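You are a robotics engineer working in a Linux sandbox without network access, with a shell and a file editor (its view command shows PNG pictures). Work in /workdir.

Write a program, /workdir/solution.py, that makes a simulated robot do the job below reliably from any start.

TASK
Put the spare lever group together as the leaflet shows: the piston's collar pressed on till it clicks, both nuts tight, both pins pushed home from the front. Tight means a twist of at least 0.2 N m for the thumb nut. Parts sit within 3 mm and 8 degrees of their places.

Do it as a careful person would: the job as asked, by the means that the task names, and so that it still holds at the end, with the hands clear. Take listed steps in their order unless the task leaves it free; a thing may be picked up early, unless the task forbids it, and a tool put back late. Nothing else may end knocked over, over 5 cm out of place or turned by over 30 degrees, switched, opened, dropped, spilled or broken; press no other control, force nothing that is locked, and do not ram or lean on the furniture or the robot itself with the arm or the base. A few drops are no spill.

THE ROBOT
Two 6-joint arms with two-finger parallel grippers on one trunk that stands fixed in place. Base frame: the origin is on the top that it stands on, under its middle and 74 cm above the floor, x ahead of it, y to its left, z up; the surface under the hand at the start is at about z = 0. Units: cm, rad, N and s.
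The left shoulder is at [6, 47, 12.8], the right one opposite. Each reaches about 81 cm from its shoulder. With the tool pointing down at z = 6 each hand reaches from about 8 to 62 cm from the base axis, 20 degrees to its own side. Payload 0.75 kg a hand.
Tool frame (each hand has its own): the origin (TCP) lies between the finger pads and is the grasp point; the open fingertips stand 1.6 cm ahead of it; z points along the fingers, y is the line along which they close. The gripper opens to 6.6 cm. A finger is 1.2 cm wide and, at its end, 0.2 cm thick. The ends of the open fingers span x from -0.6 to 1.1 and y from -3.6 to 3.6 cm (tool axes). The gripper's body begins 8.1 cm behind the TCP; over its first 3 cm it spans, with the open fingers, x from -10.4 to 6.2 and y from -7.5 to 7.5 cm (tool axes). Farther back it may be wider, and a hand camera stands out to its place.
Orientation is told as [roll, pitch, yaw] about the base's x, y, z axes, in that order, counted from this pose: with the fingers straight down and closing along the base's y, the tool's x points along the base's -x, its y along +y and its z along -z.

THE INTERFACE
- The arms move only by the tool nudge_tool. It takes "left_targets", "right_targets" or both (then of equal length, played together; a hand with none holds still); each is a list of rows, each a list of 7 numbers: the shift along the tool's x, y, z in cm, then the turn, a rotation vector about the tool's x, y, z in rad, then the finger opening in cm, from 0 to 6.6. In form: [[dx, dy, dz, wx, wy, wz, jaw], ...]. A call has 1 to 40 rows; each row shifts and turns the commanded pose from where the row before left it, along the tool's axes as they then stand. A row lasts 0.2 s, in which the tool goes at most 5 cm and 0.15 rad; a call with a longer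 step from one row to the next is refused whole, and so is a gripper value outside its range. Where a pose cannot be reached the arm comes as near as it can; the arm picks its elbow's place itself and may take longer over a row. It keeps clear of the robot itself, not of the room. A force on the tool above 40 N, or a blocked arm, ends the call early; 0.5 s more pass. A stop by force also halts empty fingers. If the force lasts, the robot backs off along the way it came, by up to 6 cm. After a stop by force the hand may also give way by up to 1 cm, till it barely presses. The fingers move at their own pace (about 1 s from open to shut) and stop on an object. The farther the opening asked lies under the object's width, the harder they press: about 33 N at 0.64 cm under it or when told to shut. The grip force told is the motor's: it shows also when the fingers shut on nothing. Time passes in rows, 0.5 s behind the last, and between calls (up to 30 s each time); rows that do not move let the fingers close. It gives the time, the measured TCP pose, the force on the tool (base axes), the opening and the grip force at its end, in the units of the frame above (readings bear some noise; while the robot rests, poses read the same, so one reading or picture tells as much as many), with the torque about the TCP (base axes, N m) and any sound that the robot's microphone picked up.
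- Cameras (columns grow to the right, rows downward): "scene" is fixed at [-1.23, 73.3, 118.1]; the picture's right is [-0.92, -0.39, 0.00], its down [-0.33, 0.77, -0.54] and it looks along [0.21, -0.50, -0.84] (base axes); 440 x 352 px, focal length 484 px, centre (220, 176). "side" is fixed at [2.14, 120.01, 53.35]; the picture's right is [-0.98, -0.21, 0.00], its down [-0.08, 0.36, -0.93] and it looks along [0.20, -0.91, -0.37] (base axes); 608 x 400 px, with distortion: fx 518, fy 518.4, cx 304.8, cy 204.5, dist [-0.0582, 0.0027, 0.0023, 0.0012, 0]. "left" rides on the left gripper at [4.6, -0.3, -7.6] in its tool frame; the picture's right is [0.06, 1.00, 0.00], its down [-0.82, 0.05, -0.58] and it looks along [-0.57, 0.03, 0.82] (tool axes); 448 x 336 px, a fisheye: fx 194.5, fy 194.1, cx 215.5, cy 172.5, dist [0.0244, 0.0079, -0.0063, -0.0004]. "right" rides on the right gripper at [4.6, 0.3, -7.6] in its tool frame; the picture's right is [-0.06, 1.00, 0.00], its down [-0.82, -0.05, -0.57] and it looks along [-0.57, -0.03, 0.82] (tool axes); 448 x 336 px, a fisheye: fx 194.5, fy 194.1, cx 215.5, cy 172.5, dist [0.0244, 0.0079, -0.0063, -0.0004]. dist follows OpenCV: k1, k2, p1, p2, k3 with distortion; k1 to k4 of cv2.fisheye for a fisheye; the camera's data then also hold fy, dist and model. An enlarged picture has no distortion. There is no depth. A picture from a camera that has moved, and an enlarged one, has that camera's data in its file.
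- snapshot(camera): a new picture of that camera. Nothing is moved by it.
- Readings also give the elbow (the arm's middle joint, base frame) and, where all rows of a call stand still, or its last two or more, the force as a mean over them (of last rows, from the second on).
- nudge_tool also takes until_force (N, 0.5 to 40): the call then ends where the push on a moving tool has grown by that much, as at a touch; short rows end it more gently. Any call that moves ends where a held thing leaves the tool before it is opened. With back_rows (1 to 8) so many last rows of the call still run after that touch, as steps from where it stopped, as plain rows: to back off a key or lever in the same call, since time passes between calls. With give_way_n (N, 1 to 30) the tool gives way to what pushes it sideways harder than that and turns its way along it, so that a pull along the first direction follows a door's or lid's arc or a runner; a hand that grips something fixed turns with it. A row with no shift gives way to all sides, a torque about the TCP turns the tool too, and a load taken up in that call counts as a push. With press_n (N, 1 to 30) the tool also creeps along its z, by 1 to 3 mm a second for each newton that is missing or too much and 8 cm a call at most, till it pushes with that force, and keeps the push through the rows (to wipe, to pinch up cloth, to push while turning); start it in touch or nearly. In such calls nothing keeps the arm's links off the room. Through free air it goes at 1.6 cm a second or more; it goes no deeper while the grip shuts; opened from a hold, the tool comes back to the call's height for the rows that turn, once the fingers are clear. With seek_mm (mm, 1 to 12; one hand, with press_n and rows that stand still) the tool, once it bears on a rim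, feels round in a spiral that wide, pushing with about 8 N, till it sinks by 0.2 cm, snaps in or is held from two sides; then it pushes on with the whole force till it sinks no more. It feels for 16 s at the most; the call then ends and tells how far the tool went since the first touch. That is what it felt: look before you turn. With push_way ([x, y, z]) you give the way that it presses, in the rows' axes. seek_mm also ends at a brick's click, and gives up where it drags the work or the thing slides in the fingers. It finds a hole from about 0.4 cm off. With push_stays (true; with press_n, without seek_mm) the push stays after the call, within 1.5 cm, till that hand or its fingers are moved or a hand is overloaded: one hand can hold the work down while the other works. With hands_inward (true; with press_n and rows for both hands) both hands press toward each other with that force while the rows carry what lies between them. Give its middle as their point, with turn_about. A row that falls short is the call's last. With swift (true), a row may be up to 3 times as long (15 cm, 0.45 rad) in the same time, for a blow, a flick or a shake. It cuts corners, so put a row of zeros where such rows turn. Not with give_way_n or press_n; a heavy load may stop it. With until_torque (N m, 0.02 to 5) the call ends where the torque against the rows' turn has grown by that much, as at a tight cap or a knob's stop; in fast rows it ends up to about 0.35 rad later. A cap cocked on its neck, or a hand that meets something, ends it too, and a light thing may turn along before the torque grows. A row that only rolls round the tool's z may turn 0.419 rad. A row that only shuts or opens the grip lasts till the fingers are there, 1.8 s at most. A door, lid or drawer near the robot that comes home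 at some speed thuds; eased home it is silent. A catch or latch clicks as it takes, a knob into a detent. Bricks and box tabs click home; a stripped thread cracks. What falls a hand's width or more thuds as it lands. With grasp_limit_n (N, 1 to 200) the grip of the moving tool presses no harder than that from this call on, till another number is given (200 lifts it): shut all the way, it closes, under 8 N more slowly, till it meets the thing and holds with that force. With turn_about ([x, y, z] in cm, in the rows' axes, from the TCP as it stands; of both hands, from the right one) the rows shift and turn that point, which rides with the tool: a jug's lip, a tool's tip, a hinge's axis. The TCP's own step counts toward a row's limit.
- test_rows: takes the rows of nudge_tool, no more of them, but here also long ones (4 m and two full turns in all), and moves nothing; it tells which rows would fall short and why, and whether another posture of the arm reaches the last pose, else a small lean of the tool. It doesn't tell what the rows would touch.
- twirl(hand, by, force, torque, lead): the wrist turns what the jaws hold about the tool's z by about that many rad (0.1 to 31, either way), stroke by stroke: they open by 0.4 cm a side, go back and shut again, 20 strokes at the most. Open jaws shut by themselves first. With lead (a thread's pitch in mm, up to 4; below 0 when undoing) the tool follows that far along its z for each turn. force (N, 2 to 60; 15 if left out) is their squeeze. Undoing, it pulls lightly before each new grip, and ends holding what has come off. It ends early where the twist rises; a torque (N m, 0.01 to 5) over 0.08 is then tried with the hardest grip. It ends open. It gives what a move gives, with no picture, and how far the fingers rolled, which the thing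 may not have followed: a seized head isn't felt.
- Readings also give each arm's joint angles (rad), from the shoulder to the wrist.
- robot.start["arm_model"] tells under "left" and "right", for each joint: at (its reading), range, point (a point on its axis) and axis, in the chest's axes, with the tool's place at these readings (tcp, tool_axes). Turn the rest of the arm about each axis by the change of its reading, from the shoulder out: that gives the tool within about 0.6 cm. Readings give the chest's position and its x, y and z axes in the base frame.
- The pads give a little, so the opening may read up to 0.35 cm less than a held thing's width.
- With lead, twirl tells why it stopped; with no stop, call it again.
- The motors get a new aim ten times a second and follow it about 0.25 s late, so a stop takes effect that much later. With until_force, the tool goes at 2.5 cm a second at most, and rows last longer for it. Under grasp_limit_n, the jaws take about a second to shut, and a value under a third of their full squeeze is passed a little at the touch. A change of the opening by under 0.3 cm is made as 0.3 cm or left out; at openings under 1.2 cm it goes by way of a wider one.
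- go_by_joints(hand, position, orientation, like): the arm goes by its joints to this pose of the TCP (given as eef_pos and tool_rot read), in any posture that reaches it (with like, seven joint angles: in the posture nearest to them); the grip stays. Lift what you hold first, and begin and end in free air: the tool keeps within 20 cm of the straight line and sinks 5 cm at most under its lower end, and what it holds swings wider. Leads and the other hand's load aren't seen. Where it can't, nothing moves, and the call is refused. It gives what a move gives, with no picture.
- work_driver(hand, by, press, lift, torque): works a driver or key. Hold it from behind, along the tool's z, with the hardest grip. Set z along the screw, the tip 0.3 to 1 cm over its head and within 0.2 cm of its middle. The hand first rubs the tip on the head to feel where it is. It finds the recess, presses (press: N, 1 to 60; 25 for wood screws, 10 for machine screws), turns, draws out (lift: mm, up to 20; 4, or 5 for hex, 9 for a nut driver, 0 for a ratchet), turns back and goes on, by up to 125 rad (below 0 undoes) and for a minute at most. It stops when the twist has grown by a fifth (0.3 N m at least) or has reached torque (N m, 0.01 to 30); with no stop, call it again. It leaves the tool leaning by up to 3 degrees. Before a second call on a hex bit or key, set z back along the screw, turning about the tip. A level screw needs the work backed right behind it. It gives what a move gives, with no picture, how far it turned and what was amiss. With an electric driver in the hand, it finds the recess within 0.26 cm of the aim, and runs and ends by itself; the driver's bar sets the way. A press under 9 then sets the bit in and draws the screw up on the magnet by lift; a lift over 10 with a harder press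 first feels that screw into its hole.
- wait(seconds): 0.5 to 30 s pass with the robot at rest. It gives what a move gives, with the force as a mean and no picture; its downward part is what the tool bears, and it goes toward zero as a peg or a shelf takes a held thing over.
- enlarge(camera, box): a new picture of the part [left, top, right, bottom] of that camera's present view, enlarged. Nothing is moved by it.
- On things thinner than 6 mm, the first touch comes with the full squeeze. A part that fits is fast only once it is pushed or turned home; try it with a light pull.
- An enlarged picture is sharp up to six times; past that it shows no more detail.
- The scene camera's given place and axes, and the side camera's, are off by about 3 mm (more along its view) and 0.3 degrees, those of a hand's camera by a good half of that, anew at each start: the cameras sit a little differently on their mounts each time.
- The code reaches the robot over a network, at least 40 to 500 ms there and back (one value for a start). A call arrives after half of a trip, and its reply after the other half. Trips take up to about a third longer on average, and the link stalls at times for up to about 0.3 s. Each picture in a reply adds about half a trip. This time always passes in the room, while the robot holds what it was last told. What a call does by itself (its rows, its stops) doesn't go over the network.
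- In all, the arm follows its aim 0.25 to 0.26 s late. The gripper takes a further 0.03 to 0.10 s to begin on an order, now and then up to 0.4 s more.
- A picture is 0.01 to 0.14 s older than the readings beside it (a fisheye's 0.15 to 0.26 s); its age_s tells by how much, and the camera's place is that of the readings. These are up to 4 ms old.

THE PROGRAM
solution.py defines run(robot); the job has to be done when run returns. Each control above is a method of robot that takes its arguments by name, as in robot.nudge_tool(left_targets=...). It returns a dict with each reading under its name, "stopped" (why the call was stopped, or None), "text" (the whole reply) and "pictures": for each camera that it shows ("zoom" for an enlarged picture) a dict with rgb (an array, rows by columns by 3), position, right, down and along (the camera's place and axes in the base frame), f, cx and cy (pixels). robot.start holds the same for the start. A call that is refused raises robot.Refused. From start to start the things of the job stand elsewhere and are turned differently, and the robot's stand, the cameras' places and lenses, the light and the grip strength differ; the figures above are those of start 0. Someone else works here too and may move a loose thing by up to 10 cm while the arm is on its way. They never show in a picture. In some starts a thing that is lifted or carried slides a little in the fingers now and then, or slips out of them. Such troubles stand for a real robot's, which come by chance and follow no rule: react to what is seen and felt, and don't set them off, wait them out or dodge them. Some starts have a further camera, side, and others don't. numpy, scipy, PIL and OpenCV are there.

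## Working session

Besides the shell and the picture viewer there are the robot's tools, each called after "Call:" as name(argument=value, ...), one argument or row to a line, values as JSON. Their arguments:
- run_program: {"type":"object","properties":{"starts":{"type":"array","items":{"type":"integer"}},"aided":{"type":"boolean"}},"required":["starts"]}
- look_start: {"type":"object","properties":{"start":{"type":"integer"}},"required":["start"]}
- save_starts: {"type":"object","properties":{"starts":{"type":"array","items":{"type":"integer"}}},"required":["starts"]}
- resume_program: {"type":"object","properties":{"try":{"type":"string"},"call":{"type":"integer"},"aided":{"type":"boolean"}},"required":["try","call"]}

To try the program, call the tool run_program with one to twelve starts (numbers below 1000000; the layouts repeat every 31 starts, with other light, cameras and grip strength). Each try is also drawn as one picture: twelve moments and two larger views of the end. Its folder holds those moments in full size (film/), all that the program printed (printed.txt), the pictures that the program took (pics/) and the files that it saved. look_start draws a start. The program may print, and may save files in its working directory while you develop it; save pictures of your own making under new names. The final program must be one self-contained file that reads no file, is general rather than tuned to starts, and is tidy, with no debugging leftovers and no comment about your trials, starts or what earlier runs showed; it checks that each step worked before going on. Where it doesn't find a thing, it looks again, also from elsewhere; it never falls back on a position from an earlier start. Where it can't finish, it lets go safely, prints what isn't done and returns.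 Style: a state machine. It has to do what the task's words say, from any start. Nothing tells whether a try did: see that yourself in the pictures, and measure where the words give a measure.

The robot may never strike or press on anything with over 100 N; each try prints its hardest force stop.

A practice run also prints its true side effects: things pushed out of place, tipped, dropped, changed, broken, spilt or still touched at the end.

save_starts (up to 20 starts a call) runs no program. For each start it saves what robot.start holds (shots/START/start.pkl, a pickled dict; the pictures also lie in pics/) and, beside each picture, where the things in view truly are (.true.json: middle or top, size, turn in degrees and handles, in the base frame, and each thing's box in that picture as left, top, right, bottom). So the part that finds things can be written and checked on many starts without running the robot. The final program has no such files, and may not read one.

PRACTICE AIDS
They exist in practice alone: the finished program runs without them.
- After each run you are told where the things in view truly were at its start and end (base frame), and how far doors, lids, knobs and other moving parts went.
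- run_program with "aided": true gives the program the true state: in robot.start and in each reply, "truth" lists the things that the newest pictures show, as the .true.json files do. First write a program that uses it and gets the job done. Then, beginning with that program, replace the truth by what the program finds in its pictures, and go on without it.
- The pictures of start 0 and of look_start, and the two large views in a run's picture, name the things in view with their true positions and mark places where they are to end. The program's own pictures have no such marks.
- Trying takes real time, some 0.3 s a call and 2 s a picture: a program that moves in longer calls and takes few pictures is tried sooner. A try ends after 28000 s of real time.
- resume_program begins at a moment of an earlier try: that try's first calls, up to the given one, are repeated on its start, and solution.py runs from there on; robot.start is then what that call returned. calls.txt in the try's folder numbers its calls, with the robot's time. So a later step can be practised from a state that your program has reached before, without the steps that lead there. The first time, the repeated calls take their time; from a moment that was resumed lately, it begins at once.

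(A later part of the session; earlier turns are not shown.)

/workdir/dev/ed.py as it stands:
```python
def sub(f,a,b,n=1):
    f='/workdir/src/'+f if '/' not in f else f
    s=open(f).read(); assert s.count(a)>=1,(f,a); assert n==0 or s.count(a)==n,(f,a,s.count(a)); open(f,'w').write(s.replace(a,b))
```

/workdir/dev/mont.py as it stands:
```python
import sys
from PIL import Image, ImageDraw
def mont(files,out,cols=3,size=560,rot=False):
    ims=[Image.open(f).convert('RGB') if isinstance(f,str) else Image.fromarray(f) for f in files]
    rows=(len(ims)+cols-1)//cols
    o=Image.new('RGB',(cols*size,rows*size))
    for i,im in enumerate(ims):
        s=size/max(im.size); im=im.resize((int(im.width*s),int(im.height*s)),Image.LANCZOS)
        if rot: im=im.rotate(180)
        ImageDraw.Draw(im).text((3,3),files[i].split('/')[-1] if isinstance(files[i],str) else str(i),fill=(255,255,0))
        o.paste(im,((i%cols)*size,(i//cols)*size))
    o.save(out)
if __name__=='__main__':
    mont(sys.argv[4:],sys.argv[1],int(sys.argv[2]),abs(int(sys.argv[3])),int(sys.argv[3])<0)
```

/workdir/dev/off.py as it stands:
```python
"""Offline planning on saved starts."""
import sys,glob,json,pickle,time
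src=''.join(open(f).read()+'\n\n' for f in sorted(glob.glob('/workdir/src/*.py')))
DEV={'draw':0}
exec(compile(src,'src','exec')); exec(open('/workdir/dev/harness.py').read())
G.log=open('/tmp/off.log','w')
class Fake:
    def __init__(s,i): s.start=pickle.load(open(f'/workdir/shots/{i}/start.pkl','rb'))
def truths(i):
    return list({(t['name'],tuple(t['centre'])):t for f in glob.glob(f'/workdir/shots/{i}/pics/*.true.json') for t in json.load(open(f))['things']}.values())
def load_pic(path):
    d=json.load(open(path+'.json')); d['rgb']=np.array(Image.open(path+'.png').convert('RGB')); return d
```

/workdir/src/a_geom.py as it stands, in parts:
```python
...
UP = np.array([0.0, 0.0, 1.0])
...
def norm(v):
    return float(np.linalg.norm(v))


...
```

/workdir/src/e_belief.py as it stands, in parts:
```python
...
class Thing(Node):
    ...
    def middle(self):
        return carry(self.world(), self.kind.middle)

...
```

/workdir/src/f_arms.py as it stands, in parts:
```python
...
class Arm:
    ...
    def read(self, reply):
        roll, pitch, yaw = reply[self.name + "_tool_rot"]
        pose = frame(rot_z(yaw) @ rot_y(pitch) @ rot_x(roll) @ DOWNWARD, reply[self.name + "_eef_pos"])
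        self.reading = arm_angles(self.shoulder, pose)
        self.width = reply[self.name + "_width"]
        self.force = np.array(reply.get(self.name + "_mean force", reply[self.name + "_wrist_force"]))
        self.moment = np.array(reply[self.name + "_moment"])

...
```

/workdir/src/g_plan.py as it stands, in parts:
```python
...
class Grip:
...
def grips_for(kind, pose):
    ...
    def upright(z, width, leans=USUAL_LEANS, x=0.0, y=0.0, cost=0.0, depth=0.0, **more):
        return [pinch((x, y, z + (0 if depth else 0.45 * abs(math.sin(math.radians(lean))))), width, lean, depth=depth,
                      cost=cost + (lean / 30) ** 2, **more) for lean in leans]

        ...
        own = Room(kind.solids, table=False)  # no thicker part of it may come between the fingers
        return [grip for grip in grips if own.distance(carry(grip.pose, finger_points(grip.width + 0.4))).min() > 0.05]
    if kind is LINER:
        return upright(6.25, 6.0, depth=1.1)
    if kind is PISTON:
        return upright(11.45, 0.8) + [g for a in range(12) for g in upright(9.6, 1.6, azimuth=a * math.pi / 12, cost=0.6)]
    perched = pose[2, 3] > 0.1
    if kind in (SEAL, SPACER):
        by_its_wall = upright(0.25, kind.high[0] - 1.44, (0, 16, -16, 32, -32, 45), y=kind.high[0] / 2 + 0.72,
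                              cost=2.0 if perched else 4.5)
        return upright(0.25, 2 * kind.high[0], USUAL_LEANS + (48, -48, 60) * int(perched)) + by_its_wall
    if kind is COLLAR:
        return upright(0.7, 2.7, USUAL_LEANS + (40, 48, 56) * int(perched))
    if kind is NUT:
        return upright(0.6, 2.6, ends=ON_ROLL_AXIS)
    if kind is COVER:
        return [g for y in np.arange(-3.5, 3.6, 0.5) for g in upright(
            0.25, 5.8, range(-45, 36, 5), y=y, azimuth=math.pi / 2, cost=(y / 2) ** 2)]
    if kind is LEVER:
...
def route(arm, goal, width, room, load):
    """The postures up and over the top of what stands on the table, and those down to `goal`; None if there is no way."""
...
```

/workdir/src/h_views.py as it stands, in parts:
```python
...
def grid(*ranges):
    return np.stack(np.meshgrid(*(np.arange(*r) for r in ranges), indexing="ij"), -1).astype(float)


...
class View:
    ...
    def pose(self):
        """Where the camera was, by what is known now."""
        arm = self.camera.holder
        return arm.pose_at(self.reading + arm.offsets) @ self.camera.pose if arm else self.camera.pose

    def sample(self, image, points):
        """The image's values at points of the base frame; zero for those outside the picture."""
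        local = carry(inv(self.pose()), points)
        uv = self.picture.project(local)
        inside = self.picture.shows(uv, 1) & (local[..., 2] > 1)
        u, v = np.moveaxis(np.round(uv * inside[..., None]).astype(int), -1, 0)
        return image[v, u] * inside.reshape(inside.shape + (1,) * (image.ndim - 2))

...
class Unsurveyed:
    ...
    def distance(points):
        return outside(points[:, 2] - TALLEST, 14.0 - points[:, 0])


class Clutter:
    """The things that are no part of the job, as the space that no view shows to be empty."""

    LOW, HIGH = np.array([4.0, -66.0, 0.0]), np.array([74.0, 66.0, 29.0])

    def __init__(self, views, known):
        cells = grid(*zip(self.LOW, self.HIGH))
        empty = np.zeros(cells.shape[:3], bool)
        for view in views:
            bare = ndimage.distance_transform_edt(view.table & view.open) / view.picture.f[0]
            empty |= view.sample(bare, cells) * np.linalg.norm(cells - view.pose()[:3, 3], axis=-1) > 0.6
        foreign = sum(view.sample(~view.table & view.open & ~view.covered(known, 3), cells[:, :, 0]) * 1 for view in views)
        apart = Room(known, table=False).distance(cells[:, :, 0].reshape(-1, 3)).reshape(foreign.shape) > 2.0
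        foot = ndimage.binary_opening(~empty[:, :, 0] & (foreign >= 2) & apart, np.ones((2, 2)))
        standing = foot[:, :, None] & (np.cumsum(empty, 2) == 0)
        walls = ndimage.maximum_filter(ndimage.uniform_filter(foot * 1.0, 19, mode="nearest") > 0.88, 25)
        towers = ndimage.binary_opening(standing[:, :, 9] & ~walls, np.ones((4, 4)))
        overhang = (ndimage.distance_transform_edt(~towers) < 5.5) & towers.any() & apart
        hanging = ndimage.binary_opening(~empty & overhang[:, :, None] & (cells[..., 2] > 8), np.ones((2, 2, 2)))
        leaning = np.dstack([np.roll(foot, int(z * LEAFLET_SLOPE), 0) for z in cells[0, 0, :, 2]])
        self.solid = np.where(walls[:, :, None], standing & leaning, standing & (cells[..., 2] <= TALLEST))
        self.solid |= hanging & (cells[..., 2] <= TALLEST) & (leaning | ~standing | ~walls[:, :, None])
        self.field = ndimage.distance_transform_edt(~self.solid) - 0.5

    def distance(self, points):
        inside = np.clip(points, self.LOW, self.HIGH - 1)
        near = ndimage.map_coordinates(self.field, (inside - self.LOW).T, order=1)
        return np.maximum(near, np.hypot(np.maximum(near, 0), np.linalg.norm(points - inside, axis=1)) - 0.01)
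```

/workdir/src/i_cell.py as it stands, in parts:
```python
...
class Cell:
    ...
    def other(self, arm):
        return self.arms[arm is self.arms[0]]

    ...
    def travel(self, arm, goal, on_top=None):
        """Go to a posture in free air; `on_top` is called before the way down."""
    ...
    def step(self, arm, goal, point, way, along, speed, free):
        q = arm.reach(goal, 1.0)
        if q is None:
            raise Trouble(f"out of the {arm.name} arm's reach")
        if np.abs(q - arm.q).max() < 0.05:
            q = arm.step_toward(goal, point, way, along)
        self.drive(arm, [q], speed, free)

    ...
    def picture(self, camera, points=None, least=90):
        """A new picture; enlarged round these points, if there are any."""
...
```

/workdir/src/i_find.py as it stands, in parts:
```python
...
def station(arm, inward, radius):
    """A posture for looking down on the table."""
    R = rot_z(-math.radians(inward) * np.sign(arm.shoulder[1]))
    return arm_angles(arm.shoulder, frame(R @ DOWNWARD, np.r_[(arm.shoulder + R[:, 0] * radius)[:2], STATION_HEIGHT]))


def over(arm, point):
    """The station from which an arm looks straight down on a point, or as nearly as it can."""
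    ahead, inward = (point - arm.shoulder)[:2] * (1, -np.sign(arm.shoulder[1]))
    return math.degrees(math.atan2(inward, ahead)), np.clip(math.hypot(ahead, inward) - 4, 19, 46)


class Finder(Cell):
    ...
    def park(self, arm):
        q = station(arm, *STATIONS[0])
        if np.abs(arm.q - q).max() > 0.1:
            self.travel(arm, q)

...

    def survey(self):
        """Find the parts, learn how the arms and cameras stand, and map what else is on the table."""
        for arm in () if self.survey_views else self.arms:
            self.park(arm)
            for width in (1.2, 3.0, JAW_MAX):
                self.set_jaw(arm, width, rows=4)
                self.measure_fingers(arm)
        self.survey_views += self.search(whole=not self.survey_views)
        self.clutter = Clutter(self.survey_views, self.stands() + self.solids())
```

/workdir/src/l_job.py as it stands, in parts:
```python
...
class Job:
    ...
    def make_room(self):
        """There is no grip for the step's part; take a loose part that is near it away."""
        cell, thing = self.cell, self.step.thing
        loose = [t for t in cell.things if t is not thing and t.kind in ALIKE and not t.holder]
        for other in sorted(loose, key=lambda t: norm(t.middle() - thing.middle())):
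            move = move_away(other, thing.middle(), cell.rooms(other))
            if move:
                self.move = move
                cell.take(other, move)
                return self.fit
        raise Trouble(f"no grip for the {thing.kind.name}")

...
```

```bash
cd /workdir; cat src/i_cell.py; cat dev/x13.py; cat dev/ng.py; ls runs/098* | head -30
```

```text
# ---------------------------------------------------------------- the robot and its table

STILL = [0.0] * 6
BODY_MARGIN = 3.3  # the robot keeps its hands about this far from its own body


class Trouble(Exception):
    """A step did not go as meant."""


class Cell:
    """The robot with what is known of the things before it: moving, looking and gripping."""

    def __init__(self, robot):
        self.robot, self.belief = robot, Belief()
        self.arms = [Arm(name, robot.start, self.belief) for name in ("left", "right")]
        self.fixed_cameras = [Camera(self.belief, name, data) for name, data in robot.start["pictures"].items()
                              if name not in ("left", "right")]
        self.things, self.survey_views, self.clutter, self.snapped = [], [], Unsurveyed, False

    def add(self, kind):
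        self.things.append(Thing(self.belief, kind))
        return self.things[-1]

    def other(self, arm):
        return self.arms[arm is self.arms[0]]

    def stands(self, margin=0.0):
        """The parts of the robot that stay where they are."""
        solids = [column(4.7 + margin, 0, 6), column(3.3 + margin, 6, 24)]
        for arm in self.arms:
            at = shift(*arm.shoulder[:2])
            solids += [column(10.5, 0, 0.9, at=at), column(6.5 + margin, 0, 8, at=at), column(5 + margin, 8, 18, at=at)]
        return solids

    def solids(self, without=()):
        """The solids of the things; one that is lost may still be where it was."""
        return [s for t in self.things if t.placed and t not in without for s in t.solids()]

    def room(self, arm, without=(), alone=False):
        """All that the arm has to keep clear of; `alone` takes the other arm to be out of the way."""
        others = [] if alone else self.other(arm).solids()
        return Room(self.stands(BODY_MARGIN) + self.solids([*without, arm.held]) + others, self.clutter)

    # moving

    def note(self, reply):
        for arm in self.arms:
            arm.read(reply)
        heard = " ".join(line for line in reply["text"].splitlines() if line.startswith("heard"))
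        self.snapped |= "snap" in heard or "click" in heard
        return reply

    def attempt(self, arm, rows, **options):
        """Play rows, with the jaw as it is where they do not set it; tells why the robot stopped, if it did."""
        for first in range(0, len(rows), 40):
            targets = [(row + [arm.jaw])[:7] for row in rows[first:first + 40]]
            reply = self.note(self.robot.nudge_tool(**{arm.name + "_targets": targets}, **options))
            if reply["stopped"]:
                arm.forget_aim()
                return reply["stopped"]
            if "out of reach" in reply["text"]:
                arm.lose_aim()
                return "fell short"
        return ""

    def play(self, arm, rows, **options):
        stopped = self.attempt(arm, rows, **options)
        if stopped:
            raise Trouble(f"the {arm.name} arm {stopped}")

    def drive(self, arm, postures, speed, free=True):
        """Move through postures at `speed` cm a row; unless the way is `free`, a shortfall is taken as a touch."""
        before = arm.q
        self.play(arm, arm.rows_through(postures, speed) + [STILL])
        far, short = np.abs(arm.q - before).max(), gap(arm.world(), arm.pose_at(postures[-1]))
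        if norm(short[:3]) > 3.0 or norm(short[3:]) > 0.15:
            arm.lose_aim()
            raise Trouble(f"the {arm.name} arm did not get there")
        if free or norm(short[:3]) < 0.35:
            arm.book(far, free)
        self.belief.loosen(arm, np.eye(6) * 1e-6 * min(1.0, far / 0.5 + 0.01))

    def load_of(self, arm):
        return carry(arm.held.pose, arm.held.kind.points) if arm.held else NO_LOAD

    def route(self, arm, goal):
        return route(arm, goal, max(arm.width, arm.jaw), self.room(arm), self.load_of(arm))

    def travel(self, arm, goal, on_top=None):
        """Go to a posture in free air; `on_top` is called before the way down."""
        legs = self.route(arm, goal)
        if legs is None:
            raise Trouble(f"no free way for the {arm.name} arm")
        for postures, speed, then in zip(legs, (3.2, 2.5), (on_top, None)):
            postures = [b for a, b in zip([arm.q, *postures], postures) if np.abs(b - a).max() > 0.01]
            if postures:
                self.drive(arm, postures, speed)
            if then:
                then(arm)

    def miss(self, arm, goal, point, way):
        """How far `point` (in the tool's frame) is off its goal across and along `way`, and the turn that is left."""
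        here = arm.world()
        off = carry(goal, point) - carry(here, point)
        return norm(off - way * (off @ way)), float(off @ way), norm(gap(here, goal)[3:])

    def step(self, arm, goal, point, way, along, speed, free):
        q = arm.reach(goal, 1.0)
        if q is None:
            raise Trouble(f"out of the {arm.name} arm's reach")
        if np.abs(q - arm.q).max() < 0.05:
            q = arm.step_toward(goal, point, way, along)
        self.drive(arm, [q], speed, free)

    def settle(self, arm, goal, point=PINCH, way=-UP, tolerance=0.08, slack=0.2, tries=5, speed=0.6):
        """Correct the tool's pose till `point` is within `tolerance` of its goal, and within `slack` along `way`."""
        for _ in range(tries):
            across, along, turn = self.miss(arm, goal, point, way)
            if across < tolerance and abs(along) < slack and turn < 0.012 + 0.05 * tolerance:
                break
            self.step(arm, goal, point, way, 0.6 * slack, speed, True)

    def ease(self, arm, goal, step, point=PINCH):
        """Go straight to a pose in corrected steps, unless something holds the tool back; tells how far is left."""
        first, last = arm.world() @ shift(*point), goal @ shift(*point)
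        line = last[:3, 3] - first[:3, 3]
        way, count = unit(line), max(1, int(math.ceil(norm(line) / step - 0.2)))
        for done in range(1, count + 3):
            pose = blend(first, last, min(1.0, done / count)) @ shift(*-np.array(point))
            self.step(arm, pose, point, way, 0.07, 0.35, False)
            short = self.miss(arm, pose, point, way)[1]
            if short > 0.45 or done >= count and short < 0.12:
                break
        return self.miss(arm, goal, point, way)[1]

    def shove(self, arm, way, distance):
        """Move the arm's aim straight on, whatever holds the tool; tells how far the tool went, or None if it was stopped."""
        before, aim = carry(arm.world(), PINCH), arm.pose_at(arm.aim + arm.offsets)
        goal = arm_angles(arm.shoulder, shift(*way * distance) @ aim) - arm.offsets
        rows = rows_between([arm.pose_at(q) for q in np.linspace(arm.aim, goal, int(abs(distance) / 0.2) + 2)])
        arm.aim = goal
        stopped = self.attempt(arm, rows + [STILL] * 3)
        return None if stopped else float((carry(arm.world(), PINCH) - before) @ way)

    def set_jaw(self, arm, width, rows=1, **options):
        arm.jaw = float(np.clip(width, 0, JAW_MAX))
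        self.play(arm, [STILL] * rows, **options)

    # looking

    def picture(self, camera, points=None, least=90):
        """A new picture; enlarged round these points, if there are any."""
        if points is None:
            return Picture(self.robot.snapshot(camera=camera.name)["pictures"][camera.name])
        lens = camera.lens
        uv = lens.project(carry(inv(camera.world()), points))
        low, high = uv.min(0) - 8, uv.max(0) + 8
        grow = np.maximum(least - (high - low), 0) / 2
        limits = ((lens.centre - (130, 170), lens.centre + (130, 110)) if lens.lens == "fisheye"
                  else ((0, 0), (lens.width, lens.height)))
        low = np.clip(low - grow, np.maximum(limits[0], 0), np.subtract(limits[1], least))
        high = np.clip(high + grow, low + least, limits[1])
        return Picture(self.robot.enlarge(camera=camera.name, box=[int(v) for v in (*low, *high)])["pictures"]["zoom"])

    def view(self, camera, points=None):
        picture = self.picture(camera, points, 60)
        arms = [s for arm in self.arms if arm is not camera.holder for s in arm.solids()]
        return View(picture, camera, self.stands() + arms)

    def blockers(self, camera, thing):
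        """What may hide a part of this thing from the camera, in the camera's axes."""
        back = inv(camera.world())
        found = []
        if camera.holder:
            found.append((inv(camera.pose), finger_body(camera.holder.width)))
        aim = carry(back, thing.middle())
        for other in self.things:
            spot = carry(back, other.middle())
            apart = math.acos(np.clip(unit(aim) @ unit(spot), -1, 1))
            sizes = sum(math.asin(min(1.0, t.kind.radius / norm(p))) for t, p in ((thing, aim), (other, spot)))
            if other is not thing and not other.lost and apart < sizes + 0.05:
                found.append((back @ other.world(), other.body()))
        return found

    def is_hidden(self, camera, thing, share=0.2):
        """Whether other things leave the camera less than this share of a thing's edges to see."""
        seen, whole = (len(edge_samples(camera.lens, thing.body(), inv(camera.world()) @ thing.world(), blockers, 3)[0])
                       for blockers in (self.blockers(camera, thing), ()))
        return seen < share * whole

    def measure(self, picture, camera, thing, least=0.36, starts=()):
        """Fit a thing to the picture near where it is believed to be, and learn from that; None if it isn't there."""
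        expected, blockers = self.belief.expect(camera, thing, thing.kind.radius), self.blockers(camera, thing)
        fits = ([refine(picture, thing.body(), start, *expected[:2], blockers) for start in starts]
                or [locate(picture, thing.body(), *expected[:2], blockers)])
        fit = max(filter(None, fits), key=lambda f: f.score, default=None)
        should_show = len(edge_samples(picture, thing.body(), expected[0], blockers, 4)[0])
        if fit is None or fit.count < max(20, 0.3 * should_show) or fit.score < least:
            return None
        off = gap(expected[0], fit.pose)
        if off @ np.linalg.solve(expected[1], off) > 40:
            return None
        self.belief.learn(expected, fit)
        return fit

    def measure_fingers(self, arm):
        """Learn how the camera sits on the hand from where it sees the fingertips."""
        tips = carry(arm.world(), [(x, y * (arm.width / 2 + 1.5), z) for x, z in ((-1.5, 0), (1.5, 1.6)) for y in (1, -1)])
        picture = self.picture(arm.camera, tips)
        expected = self.belief.expect(arm.camera, arm.fingers, 4.0)
        fit = locate(picture, finger_body(arm.width), *expected[:2])
        if fit and fit.score > 0.55:
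            self.belief.learn(expected, fit)


# resume from whichever of several checkpoints matches robot.start; stop one step later
traced(Finder,'spot_perched')
_lk=View.likeliest
def likeliest(self,kind,poses):
    t0=time.process_time(); r=_lk(self,kind,poses)
    say('   likeliest',len(poses),[(p[:3,3].round(1).tolist(),round(math.degrees(tilt_of(p)))) for p in r],f'cpu {time.process_time()-t0:.1f}')
    return r
View.likeliest=likeliest
_run0=run
def run(robot):
    if DEV.get('among'):
        import glob
        def off(p):
            j=Loader(open(p,'rb')).load()[1]
            return sum(norm(Arm(a.name,robot.start,Belief()).reading-a.reading) if 0 else norm(np.array(robot.start[a.name+'_eef_pos'])-a.pose_at(a.reading)[:3,3]) for a in j.cell.arms)
        ps=['/workdir/runs/%s_start%s/ck_%s.pkl'%tuple(a.split(':')) for a in DEV['among'].split()]
        DEV['from_']=min(ps,key=off); say('FROM',DEV['from_'],off(DEV['from_']))
        DEV['stop']=sum(s.done for s in Loader(open(DEV['from_'],'rb')).load()[1].steps)+DEV.get('more',1)
    _run0(robot)
exec(open('/workdir/dev/off.py').read())
def topview(cell,out,thing=None):
    S=9; im=np.full((110*S,75*S,3),255,np.uint8)
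    def px(p): return np.c_[p[:,0]*S+5*S,(55-p[:,1])*S].astype(np.int32)
    c=cell.clutter
    for i,j in np.argwhere(c.solid.any(2)):
        h=np.flatnonzero(c.solid[i,j]).max(); p=px(np.array([c.LOW+(i,j,0)]))[0]; cv2.rectangle(im,tuple(map(int,p-4)),tuple(map(int,p+4)),(255,int(220-h*7),int(220-h*7)),-1)
    for s in cell.stands(): cv2.polylines(im,[cv2.convexHull(px(solid_skin(s,1.0)))],True,(0,0,0))
    for t in cell.things:
        if t.placed:
            for s in t.solids(): cv2.polylines(im,[cv2.convexHull(px(solid_skin(s,0.5)))],True,(0,160,0) if t is thing else (0,0,255),2 if t is thing else 1)
    Image.fromarray(im).save(out)
if __name__=='__main__':
  for k,a in enumerate(sys.argv[1:]):
    job=restore('/workdir/runs/%s_start%s/ck_%s.pkl'%tuple(a.split(':')),None); cell=job.cell; thing=job.step.thing; kind=thing.kind; pose=thing.world()
    cell.reckon_with(kind.kg); rooms=cell.rooms(thing); topview(cell,f'/tmp/top{k}.png',thing)
    print(a,kind.name,thing.middle(),'axis',pose[:3,2])
    for arm,room in rooms.items():
        out=[]
        for g in grips_for(kind,pose):
            best=None
            for turn in turns_of(kind):
                q=arm.reach(pose@turn@g.pose)
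                if q is not None:
                    e=elbow_room(arm,q,wide_for(g),room)
                    if best is None or e>best: best=e
            st=stand_to_take(arm,kind,pose,g,room,None,9.0)
            out.append(('-' if best is None else f'{best:.1f}')+(f'*{st.cost:.1f}' if st else ''))
        print(' ',arm.name,' '.join(out))
runs/098_start276:
calls.pkl
calls.txt
ck_00.pkl
ck_01.pkl
ck_02.pkl
ck_t105.pkl
ck_t283.pkl
ck_t356.pkl
ck_t490.pkl
ck_t511.pkl
ck_t541.pkl
ck_t543.pkl
film
film.png
log.txt
pics
printed.txt
solution.py

runs/098_start277:
calls.pkl
calls.txt
ck_00.pkl
ck_01.pkl
ck_02.pkl
ck_03.pkl
ck_04.pkl
ck_05.pkl
ck_06.pkl
```

```bash
cd /workdir; python3 - <<'E'
exec(open('dev/ed.py').read())
sub('h_views.py','''        cells = grid(*zip(self.LOW, self.HIGH))
        empty = np.zeros(cells.shape[:3], bool)
        for view in views:
            bare = ndimage.distance_transform_edt(view.table & view.open) / view.picture.f[0]
            empty |= view.sample(bare, cells) * np.linalg.norm(cells - view.pose()[:3, 3], axis=-1) > 0.6
''','''        cells, empty = self.CELLS, np.any([self.empty_in(view) for view in views], 0)
''')
sub('h_views.py','''    LOW, HIGH = np.array([4.0, -66.0, 0.0]), np.array([74.0, 66.0, 29.0])
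''','''    LOW, HIGH = np.array([4.0, -66.0, 0.0]), np.array([74.0, 66.0, 29.0])
    CELLS = grid(*zip(LOW, HIGH))
''')
sub('h_views.py','''        self.field = ndimage.distance_transform_edt(~self.solid) - 0.5

''','''        self.field = ndimage.distance_transform_edt(~self.solid) - 0.5

    def empty_in(self, view):
        """The cells through which a view shows the bare table."""
        bare = ndimage.distance_transform_edt(view.table & view.open) / view.picture.f[0]
        return view.sample(bare, self.CELLS) * np.linalg.norm(self.CELLS - view.pose()[:3, 3], axis=-1) > 0.6

    def carve(self, view):
        """Free the space that a further view shows to be empty; tells how many cells that is."""
        freed = self.solid & self.empty_in(view)
        self.solid &= ~freed
        self.field = ndimage.distance_transform_edt(~self.solid) - 0.5
        return freed.sum()

''')
sub('i_find.py','''    def survey(self):
''','''    def map_round(self, thing):
        """Look down on the clutter near a part from new places; tells whether there is more room than it seemed."""
        freed, spot = 0, thing.middle()
        if self.clutter.distance(spot + np.outer((0, 8, 16), UP)).min() > 10:
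            return False
        for arm, aside in itertools.product(self.arms, (0, 15, -15)):
            inward, radius = over(arm, spot)
            goal = station(arm, inward + aside, radius)
            self.park(self.other(arm))
            if norm((spot - arm.shoulder)[:2]) < 65 and self.route(arm, goal) is not None:
                self.travel(arm, goal)
                freed += self.clutter.carve(self.view(arm.camera))
        return freed > 20

    def survey(self):
''')
sub('l_job.py','''        """There is no grip for the step's part; take a loose part that is near it away."""
        cell, thing = self.cell, self.step.thing
''','''        """There is no grip for the step's part; look for more room round it, or take a loose part that is near it away."""
        cell, thing = self.cell, self.step.thing
        if cell.map_round(thing):
            return self.choose
''')
sub('g_plan.py','''        by_its_wall = upright(0.25, kind.high[0] - 1.44, (0, 16, -16, 32, -32, 45), y=kind.high[0] / 2 + 0.72,
                              cost=2.0 if perched else 4.5)
''','''        by_its_wall = [g for side in (1, -1) for g in upright(
            0.25, kind.high[0] - 1.44, (0, 16, -16, 32, -32, 45), y=side * (kind.high[0] / 2 + 0.72), cost=2.0 if perched else 4.5)]
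''')
E
python3 dev/build.py x7.py x13.py tries=5 "among='098:282:t170 098:285:t375'" more=1; grep -n "CK\|ck_t170\|t170" runs/098_start282/log.txt | head; grep -n "t375" runs/098_start285/log.txt | head; cat dev/x7.py | head -90
```

```text
3169 lines
225:  82   90.7  CHECKPOINT 00 82
263:  98  121.4  CHECKPOINT t98 98
399: 159  254.5  CHECKPOINT t159 159
439: 170  268.3  CHECKPOINT t170 170
454: 172  268.3  CHECKPOINT t172 172
911: 375  479.8  CHECKPOINT t375 375
_print=print
def print(*a):
    say('PRINT',*a); _print(f'[{G.n}]',' '.join(map(str,a)).replace('Trouble while trying to','T:')[:105])
def state_traced(name):
    f=getattr(Job,name)
    @functools.wraps(f)
    def g(self):
        if name=='choose' and DEV.get('ck',1):
            k=sum(s.done for s in self.steps)
            if k!=getattr(G,'k',-1) and not self.cell.missing():
                G.k=k; self.state=self.choose; checkpoint(self,f'{k:02d}')
                if k>=DEV.get('stop',99): return None
        if name!='choose': say('STATE',name,'|',self.step.text,f'| real {time.time()-G.t0:.0f} cpu {time.process_time():.0f}')
        try: r=f(self)
        except Exception as e_:
            if not isinstance(e_,Trouble): say('BUG',traceback.format_exc()); _print('BUG',repr(e_))
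            say('TRACE',' < '.join(f.name for f in traceback.extract_tb(sys.exc_info()[2])[::-1] if f.name not in('g','wrapped','w')))
            G.nt=getattr(G,'nt',0)+1
            if G.nt<5: checkpoint(self,f't{G.n}')
            raise
        if name in('fetch','make_room') and r==self.fit: say('PLAN',self.move.arm.name,f'cost {self.move.cost:.2f} grip {self.move.grip.cost:.2f}','home' if self.move.place is self.step.place else 'RELAY')
        return r
    setattr(Job,name,g)
for n in ('survey','draw_closer','choose','search','fetch','make_room','fit','check','fasten','recover','give_up','finish'): state_traced(n)
TRIES_A_STEP=DEV.get('tries',TRIES_A_STEP)
def run(robot):
    tap=Tap(robot)
    try:
        if DEV.get('from_'):
            job=restore(DEV['from_'],tap); job.cell.robot=tap; G.last=robot.start; G.k=sum(s.done for s in job.steps)
            for s_ in job.steps: s_.__dict__.setdefault('relays',0)
            job.surveyed=True
            for t_ in job.cell.things: t_.__dict__.setdefault('refuted',[])
            for s_ in job.steps:
                if s_.thing.kind is PIN and s_.place and not isinstance(s_.place,PinHole): s_.place.__class__=PinHole; s_.place.slides=s_.place.pose[0,3]<-1
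            if DEV.get('hook'): exec(DEV['hook'])
            if 'ck_t' in DEV['from_']: job.step.troubles+=1; job.state=job.recover
        else: job=Job(tap)
        job.run()
    except Exception:
        say(traceback.format_exc()); _print(traceback.format_exc()[-600:])
    finish()
```

Call:
resume_program(
  try="098_start282",
  call=170,
  aided=true,
)

```text
start 282: the program ran to its end; ended at 495 s after 58 calls; force stops 0; side effects: none; picture: runs/099_start282/film.png
truly, at the start (base frame, cm): spare group head middle [36.1, -8.2, 7.9], turned -179.0 degrees; cylinder liner middle [37.7, 19.5, 3.2], turned 19.0 degrees; piston middle [47.3, 18.3, 6.4], turned -106.0 degrees; piston seal middle [18.4, 26.0, 0.4], turned -177.0 degrees; piston seal middle [25.3, 3.7, 0.4], turned -72.0 degrees; spacer ring middle [45.9, 10.0, 0.4], turned -158.0 degrees; cylinder cover middle [27.8, -27.5, 2.3], turned -93.0 degrees; hand lever middle [39.0, -34.7, 3.9], turned -93.0 degrees; cross pin middle [30.2, -37.1, 3.4], turned -93.0 degrees; cross pin middle [30.0, -42.1, 3.4], turned -93.0 degrees; piston collar middle [38.9, 2.8, 0.8], turned -80.0 degrees; thumb nut middle [20.4, -36.2, 1.6], turned -93.0 degrees; thumb nut middle [19.3, -43.9, 1.6], turned -27.0 degrees; crank nut middle [41.6, 43.4, 16.3], turned -90.0 degrees; mill crank middle [41.6, 39.2, 16.3], turned -90.0 degrees; mill hopper middle [41.6, 43.4, 11.5], turned -90.0 degrees
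truly, at the end (base frame, cm): spare group head middle [36.1, -8.2, 7.9], turned -179.0 degrees; cylinder liner middle [47.3, 32.4, 2.9], turned 41.0 degrees; piston middle [15.7, -2.8, 6.4], turned -93.0 degrees; piston seal middle [18.4, 26.0, 0.4], turned -177.0 degrees; piston seal middle [25.3, 3.7, 0.4], turned -72.0 degrees; spacer ring middle [45.9, 10.0, 0.4], turned -158.0 degrees; cylinder cover middle [27.8, -27.5, 2.3], turned -93.0 degrees; hand lever middle [39.0, -34.7, 3.9], turned -93.0 degrees; cross pin middle [30.2, -37.1, 3.4], turned -93.0 degrees; cross pin middle [30.0, -42.1, 3.4], turned -93.0 degrees; piston collar middle [38.9, 2.8, 0.8], turned -80.0 degrees; thumb nut middle [20.4, -36.2, 1.6], turned -93.0 degrees; thumb nut middle [19.3, -43.9, 1.6], turned -27.0 degrees; crank nut middle [41.6, 43.4, 16.3], turned -90.0 degrees; mill crank middle [41.6, 39.2, 16.3], turned -90.0 degrees; mill hopper middle [41.6, 43.4, 11.5], turned -90.0 degrees
[203] T: put the liner in: no grip for the liner
[216] T: put the liner in: no grip for the liner
[228] T: put the liner in: no grip for the liner
[228] Not done: put the liner in; put the piston in; put the first seal on; put the spacer ring on; put the sec
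calls 228 t 494.7 real 357 cpu 221
```

Call:
resume_program(
  try="098_start285",
  call=375,
  aided=true,
)

```text
start 285: the program ran to its end; ended at 547 s after 36 calls; force stops 0; side effects: none; picture: runs/100_start285/film.png
truly, at the start (base frame, cm): spare group head middle [23.3, -0.9, 7.9], turned -154.0 degrees; cylinder liner middle [38.3, 18.2, 3.2], turned 11.0 degrees; piston middle [42.7, 27.5, 6.4], turned -118.0 degrees; piston seal middle [15.1, 18.6, 0.4], turned 135.0 degrees; piston seal middle [41.1, -0.8, 0.4], turned 45.0 degrees; spacer ring middle [25.9, 31.8, 0.4], turned 49.0 degrees; cylinder cover middle [22.0, -18.7, 2.3], turned -96.0 degrees; hand lever middle [32.8, -26.4, 3.9], turned -96.0 degrees; cross pin middle [24.0, -28.4, 3.4], turned -96.0 degrees; cross pin middle [23.5, -33.4, 3.4], turned -96.0 degrees; piston collar middle [25.2, 15.9, 0.8], turned -120.0 degrees; thumb nut middle [14.2, -26.9, 1.6], turned -96.0 degrees; thumb nut middle [13.6, -32.9, 1.6], turned -96.0 degrees; crank nut middle [36.6, 48.4, 16.3], turned -90.0 degrees; mill crank middle [36.6, 44.2, 16.3], turned -90.0 degrees; mill hopper middle [36.6, 48.4, 11.5], turned -90.0 degrees
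truly, at the end (base frame, cm): spare group head middle [23.3, -0.9, 7.9], turned -154.0 degrees; cylinder liner middle [27.0, 0.8, 6.4], turned 51.0 degrees; piston middle [22.4, 39.7, 1.6], turned -39.0 degrees; piston seal middle [15.1, 18.6, 0.4], turned 135.0 degrees; piston seal middle [41.1, -0.8, 0.4], turned 45.0 degrees; spacer ring middle [12.5, 7.5, 0.4], turned 88.0 degrees; cylinder cover middle [22.0, -18.7, 2.3], turned -96.0 degrees; hand lever middle [32.8, -26.4, 3.9], turned -96.0 degrees; cross pin middle [24.0, -28.4, 3.4], turned -96.0 degrees; cross pin middle [23.5, -33.4, 3.4], turned -96.0 degrees; piston collar middle [25.2, 15.9, 0.8], turned -120.0 degrees; thumb nut middle [14.2, -26.9, 1.6], turned -96.0 degrees; thumb nut middle [13.6, -32.9, 1.6], turned -96.0 degrees; crank nut middle [36.6, 48.4, 16.3], turned -90.0 degrees; mill crank middle [36.6, 44.2, 16.3], turned -90.0 degrees; mill hopper middle [36.6, 48.4, 11.5], turned -90.0 degrees
[392] T: put the piston in: no grip for the piston
[401] T: put the piston in: no grip for the piston
[411] T: put the piston in: no grip for the piston
[411] Not done: put the piston in; put the first seal on; put the spacer ring on; put the second seal on; put t
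calls 411 t 546.8 real 198 cpu 42
```

```bash
cd /workdir; ls runs/099_start282 runs/100_start285; grep STATE runs/099_start282/log.txt | head -20; grep STATE runs/100_start285/log.txt | head; python3 dev/ng.py 098:282:t170 099:282:t203 098:285:t375 100:285:t392 2>&1 | cut -c1-400; python3 dev/mont.py /tmp/m.png 4 420 /tmp/top0.png /tmp/top1.png /tmp/top2.png /tmp/top3.png
```

```text
runs/099_start282:
calls.pkl
calls.txt
ck_t203.pkl
ck_t216.pkl
ck_t228.pkl
film
film.png
log.txt
pics
printed.txt
solution.py
v0172.jpg
v0184.jpg
v0195.jpg
v0207.jpg
v0220.jpg

runs/100_start285:
calls.pkl
calls.txt
ck_t392.pkl
ck_t401.pkl
ck_t411.pkl
film
film.png
log.txt
pics
printed.txt
solution.py
v0377.jpg
v0386.jpg
v0395.jpg
v0404.jpg
 170    0.0  STATE recover | put the liner in | real 72 cpu 1
 170    0.0  STATE fetch | put the liner in | real 72 cpu 1
 172    0.0  STATE make_room | put the liner in | real 120 cpu 47
 180  310.6  STATE fetch | put the liner in | real 130 cpu 48
 184  315.2  STATE make_room | put the liner in | real 178 cpu 93
 191  355.6  STATE fetch | put the liner in | real 188 cpu 93
 195  360.2  STATE make_room | put the liner in | real 235 cpu 137
 203  401.5  STATE recover | put the liner in | real 246 cpu 137
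 203  401.5  STATE fetch | put the liner in | real 246 cpu 137
 207  406.3  STATE make_room | put the liner in | real 294 cpu 181
 216  448.7  STATE recover | put the liner in | real 304 cpu 181
 216  448.7  STATE fetch | put the liner in | real 304 cpu 181
 220  453.3  STATE make_room | put the liner in | real 346 cpu 221
 228  494.7  STATE recover | put the liner in | real 357 cpu 221
 228  494.7  STATE give_up | put the liner in | real 357 cpu 221
 228  494.7  STATE finish | put the liner in | real 357 cpu 221
 375    0.0  STATE recover | put the piston in | real 134 cpu 1
 375    0.0  STATE fetch | put the piston in | real 134 cpu 1
 377    0.0  STATE make_room | put the piston in | real 145 cpu 11
 383  495.5  STATE fetch | put the piston in | real 149 cpu 11
 386  497.3  STATE make_room | put the piston in | real 161 cpu 21
 392  512.4  STATE recover | put the piston in | real 166 cpu 22
 392  512.4  STATE fetch | put the piston in | real 166 cpu 22
 395  514.0  STATE make_room | put the piston in | real 177 cpu 31
 401  528.5  STATE recover | put the piston in | real 181 cpu 32
 401  528.5  STATE fetch | put the piston in | real 181 cpu 32
098:282:t170 liner [47.15 32.48  2.96] axis [ 0.68 -0.73  0.07]
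  left - - -1.2 -0.0 -0.1 -0.0 -0.0 -0.0 -0.0 -0.0 -0.0 -0.0 -0.0 -0.0 -0.3 -0.2 -0.9 -0.8 -1.6 -1.5 -1.4 -1.4 -1.3 -1.3 -2.9 -0.9 -0.6 -0.0 -0.0 -0.0 -0.0 -0.0 -0.0 -0.0 -0.2 -0.0 -0.1 -0.0 -0.5 -0.4 -0.6 -0.5 -1.7 -1.5 -1.4 -1.5 -1.5 -1.4 - - -4.2 -0.5 -0.5 -0.0 -0.0 -0.0 -0.0 -0.0 -0.0 0.0 -0.0 -0.0 -0.2 -0.0 -0.9 -0.7 -1.0 -1.0 -1.1 -1.1 -1.7 -1.5
  right - - - - - - - - - - - - - - - - - - - - - - - - - - - - - - - - - - - - - - - - - - - - - - - - - - - - - - - - - - - - - - - - - - - - - - - -
099:282:t203 liner [47.25 32.47  2.87] axis [ 0.68 -0.73  0.04]
  left - - -1.4 -0.2 -0.4 -0.0 -0.0 -0.0 -0.0 0.0 -0.0 -0.0 -0.1 -0.0 -0.0 -0.0 -0.5 -0.3 -1.4 -1.4 -1.8 -1.8 -1.6 -1.5 - -1.0 -0.8 -0.2 -0.0 -0.0 -0.0 -0.0 -0.0 -0.0 -0.2 -0.0 -0.0 -0.0 -0.0 -0.0 -0.5 -0.5 -1.5 -1.4 -1.4 -1.5 -1.5 -1.3 - - -5.6 -0.8 -0.8 -0.0 -0.0 -0.0 -0.0 -0.0 -0.0 0.1 -0.1 0.0 -0.0 -0.0 -0.1 -0.0 -1.5 -1.3 -1.5 -1.5 -1.6 -1.6
  right - - - - - - - - - - - - - - - - - - - - - - - - - - - - - - - - - - - - - - - - - - - - - - - - - - - - - - - - - - - - - - - - - - - - - - - -
098:285:t375 piston [22.93 39.66  1.5 ] axis [-0.98 -0.09 -0.15]
  left - - - - - - - - -0.0 -0.9 -0.0 -0.5 -0.1 -0.1 -0.1 - - - - - - -0.3 - -0.0 -0.5 -0.0 -0.1 -0.0 -0.1 - - - - - - - - -0.3 - -0.1 -0.7 -0.1 -0.4 -0.1 -0.1 -0.5 -0.3 -1.2 -1.1 -1.7 - - - - - - - - - - - - -0.1 -0.7 -0.1 -0.6 -0.1 -0.2 -0.2 -0.1 -1.3 -1.1 -1.8 - -1.8 -
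  right - - - - - - - - - - - - - - - - - - - - - - - - - - - - - - - - - - - - - - - - - - - - - - - - - - - - - - - - - - - - - - - - - - - - - - - - - - - -
100:285:t392 piston [22.93 39.66  1.5 ] axis [-0.98 -0.09 -0.15]
  left - - - - - - - - -0.0 -0.9 -0.0 -0.5 -0.1 -0.1 -0.1 - - - - - - -0.3 - -0.0 -0.5 -0.0 -0.1 -0.0 -0.0 - - - - - - - - -0.3 - -0.1 -0.7 -0.1 -0.4 -0.1 -0.1 -0.1 -0.1 -0.9 -0.7 -1.7 - - - - - - - - - - - - -0.1 -0.7 -0.1 -0.6 -0.1 -0.2 -0.1 -0.1 -0.5 -0.3 -1.8 - -1.8 -
  right - - - - - - - - - - - - - - - - - - - - - - - - - - - - - - - - - - - - - - - - - - - - - - - - - - - - - - - - - - - - - - - - - - - - - - - - - - - -
```

View /tmp/m.png

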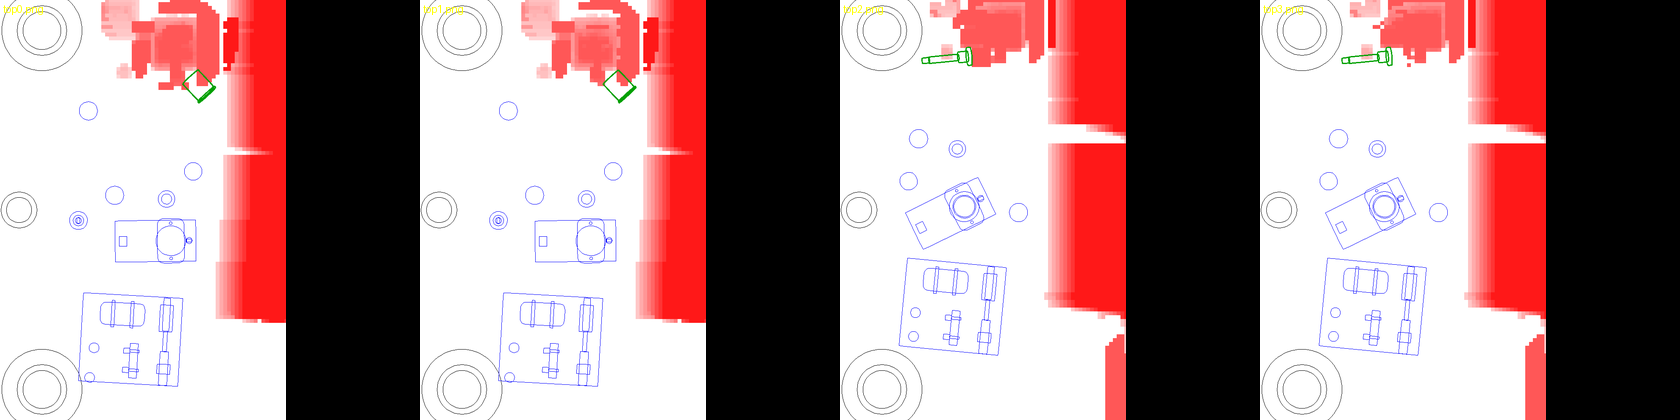

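```bash
cd /workdir; cp /tmp/src_1055/h_views.py /tmp/src_1055/i_find.py /tmp/src_1055/l_job.py src/; diff -r src /tmp/src_1055; cat dev/x12.py; awk 'length>130' src/*.py
```

```text
diff -r src/g_plan.py /tmp/src_1055/g_plan.py
27c27
<                PISTON: ((4.3, 1.6, 0.0), (2.0, 2.78, 2.0), (6.0, 1.6, 1.5), (7.5, 1.6, 3.2))}
---
>                PISTON: ((4.3, 1.6, 0.0), (2.0, 2.78, 2.0), (7.5, 1.6, 3.2))}
37,40c37,38
<         grips = [pinch((0, 0, z), width, sign * lean, math.pi / 2, 0.9 if kind is LINER else 0.6, cost + ((lean - 45) / 50) ** 2)
<                  for z, width, cost in LYING_GRIPS[kind] for lean in range(30, 141, 10) for sign in (1, -1)]
<         own = Room(kind.solids, table=False)  # no thicker part of it may come between the fingers
<         return [grip for grip in grips if own.distance(carry(grip.pose, finger_points(grip.width + 0.4))).min() > 0.05]
---
>         return [pinch((0, 0, z), width, sign * lean, math.pi / 2, 0.9 if kind is LINER else 0.6, cost + ((lean - 45) / 50) ** 2)
>                 for z, width, cost in LYING_GRIPS[kind] for lean in range(30, 141, 10) for sign in (1, -1)]
47,48c45,46
<         by_its_wall = [g for side in (1, -1) for g in upright(
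<             0.25, kind.high[0] - 1.44, (0, 16, -16, 32, -32, 45), y=side * (kind.high[0] / 2 + 0.72), cost=2.0 if perched else 4.5)]
---
>         by_its_wall = upright(0.25, kind.high[0] - 1.44, (0, 16, -16, 32, -32, 45), y=kind.high[0] / 2 + 0.72,
>                               cost=2.0 if perched else 4.5)
# rehearsal on top of x7: the fingers let each part go once or twice on its real way
_attempt=Cell.attempt
G.drops={}; G.rng=None; G.job=None; G.ndrop=0
def attempt(self,arm,rows,**o):
    th=arm.held; job=G.job
    if (th and job and th.kind not in (NUT,PIN) and len(rows)>=12 and not o and G.carrying and job.move.place is job.step.place
            and G.drops.get(id(th),0)<DEV.get('times',1) and th.kind.name in DEV.get('kinds',th.kind.name)):
        G.drops[id(th)]=G.drops.get(id(th),0)+1; G.ndrop+=1
        k=int(G.rng.integers(5,min(len(rows)-2,DEV.get('late',24))))
        jaw=min(6.6,arm.grip_width+0.5)
        rows=[(r+[arm.jaw])[:7] for r in rows[:k-2]]+[r[:6]+[jaw] for r in rows[k-2:k+1]]+[STILL+[0.0]]*6
        _attempt(self,arm,rows); arm.forget_aim(); job.step.troubles-=1; G.nt=0
        say('DROPPED',th.kind.name,k,arm.world()[:3,3]); G.fell=th; G.fell_at=G.n
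        return 'DROP'
    return _attempt(self,arm,rows,**o)
Cell.attempt=attempt
G.carrying=False; G.fell=None
_approach=Hands.approach
def approach(self,arm,goal):
    G.carrying=bool(arm.held)
    try: return _approach(self,arm,goal)
    finally: G.carrying=False
Hands.approach=approach
_search=Job.search
def search(self):
    try: return _search(self)
    finally:
        if G.fell:
            ts=[t for t in truth_list(G.last or {}) if NAMES.get(t['name']) is G.fell.kind]
            say('FELL',G.fell.kind.name,'found' if G.fell.found else 'LOST','calls',G.n-G.fell_at,[(t['centre'],t['tilt'],carry(inv(self.head.world()),t['centre']).round(1).tolist()) for t in ts])
            G.fell=None
Job.search=search
_p=print
def print(*a):
    if 'DROP' in a[0]: say('PRINT',*a)
    else: _p(*a)
_run=Job.run
def job_run(self):
    G.job=self; G.rng=np.random.default_rng(int(abs(self.cell.robot.start['left_eef_pos'][0])*1000)+DEV.get('seed',0))
    self.steps=[s for s in self.steps if s.thing.kind not in (NUT,PIN)]
    _run(self); _print('drops',G.ndrop)
Job.run=job_run
            0.25, kind.high[0] - 1.44, (0, 16, -16, 32, -32, 45), y=side * (kind.high[0] / 2 + 0.72), cost=2.0 if perched else 4.5)]
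```

```bash
cd /workdir; python3 - <<'E'
exec(open('dev/ed.py').read())
sub('g_plan.py','''        by_its_wall = [g for side in (1, -1) for g in upright(
            0.25, kind.high[0] - 1.44, (0, 16, -16, 32, -32, 45), y=side * (kind.high[0] / 2 + 0.72), cost=2.0 if perched else 4.5)]
''','''        wall, middle = kind.high[0] - 1.44, kind.high[0] / 2 + 0.72
        by_its_wall = [g for y in (middle, -middle)
                       for g in upright(0.25, wall, (0, 16, -16, 32, -32, 45), y=y, cost=2.0 if perched else 4.5)]
''')
E
python3 dev/build.py; python3 dev/lint.py | grep -v "unused local" | head; awk 'length>130' solution.py | wc -l; cp solution.py dev/clean_1245.py; rm -rf /tmp/src_1245; cp -r src /tmp/src_1245; diff dev/clean_1245.py dev/clean_1055.py | wc -l; cat dev/chk.py
```

```text
2926 lines
0
19
"""rows: start hx hy hyaw  levx levy  p1x p1y p2x p2y  n1x n1y n2x n2y covx covy -> offsets in the head's frame"""
import sys,numpy as np
for l in sys.stdin:
    v=list(map(float,l.split()))
    if not v: continue
    a=np.radians(v[3]); R=np.array([[np.cos(a),-np.sin(a)],[np.sin(a),np.cos(a)]]); b=np.array(v[1:3])-R[:,0]*4.0
    P=(np.array(v[4:]).reshape(-1,2)-b)@R
    lev=P[0]-(5.42,0); pins=P[1:3][np.argsort(P[1:3,0])]-[(-4.8,-.39),(0,-.39)]; nuts=P[3:5][np.argsort(P[3:5,1])]-[(0,-4.6),(0,4.6)]
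    allp=np.vstack([lev,pins,nuts,P[5]]); print(int(v[0]),np.linalg.norm(allp,axis=1).round(2),'pin depth off',pins[:,1].round(2))
```

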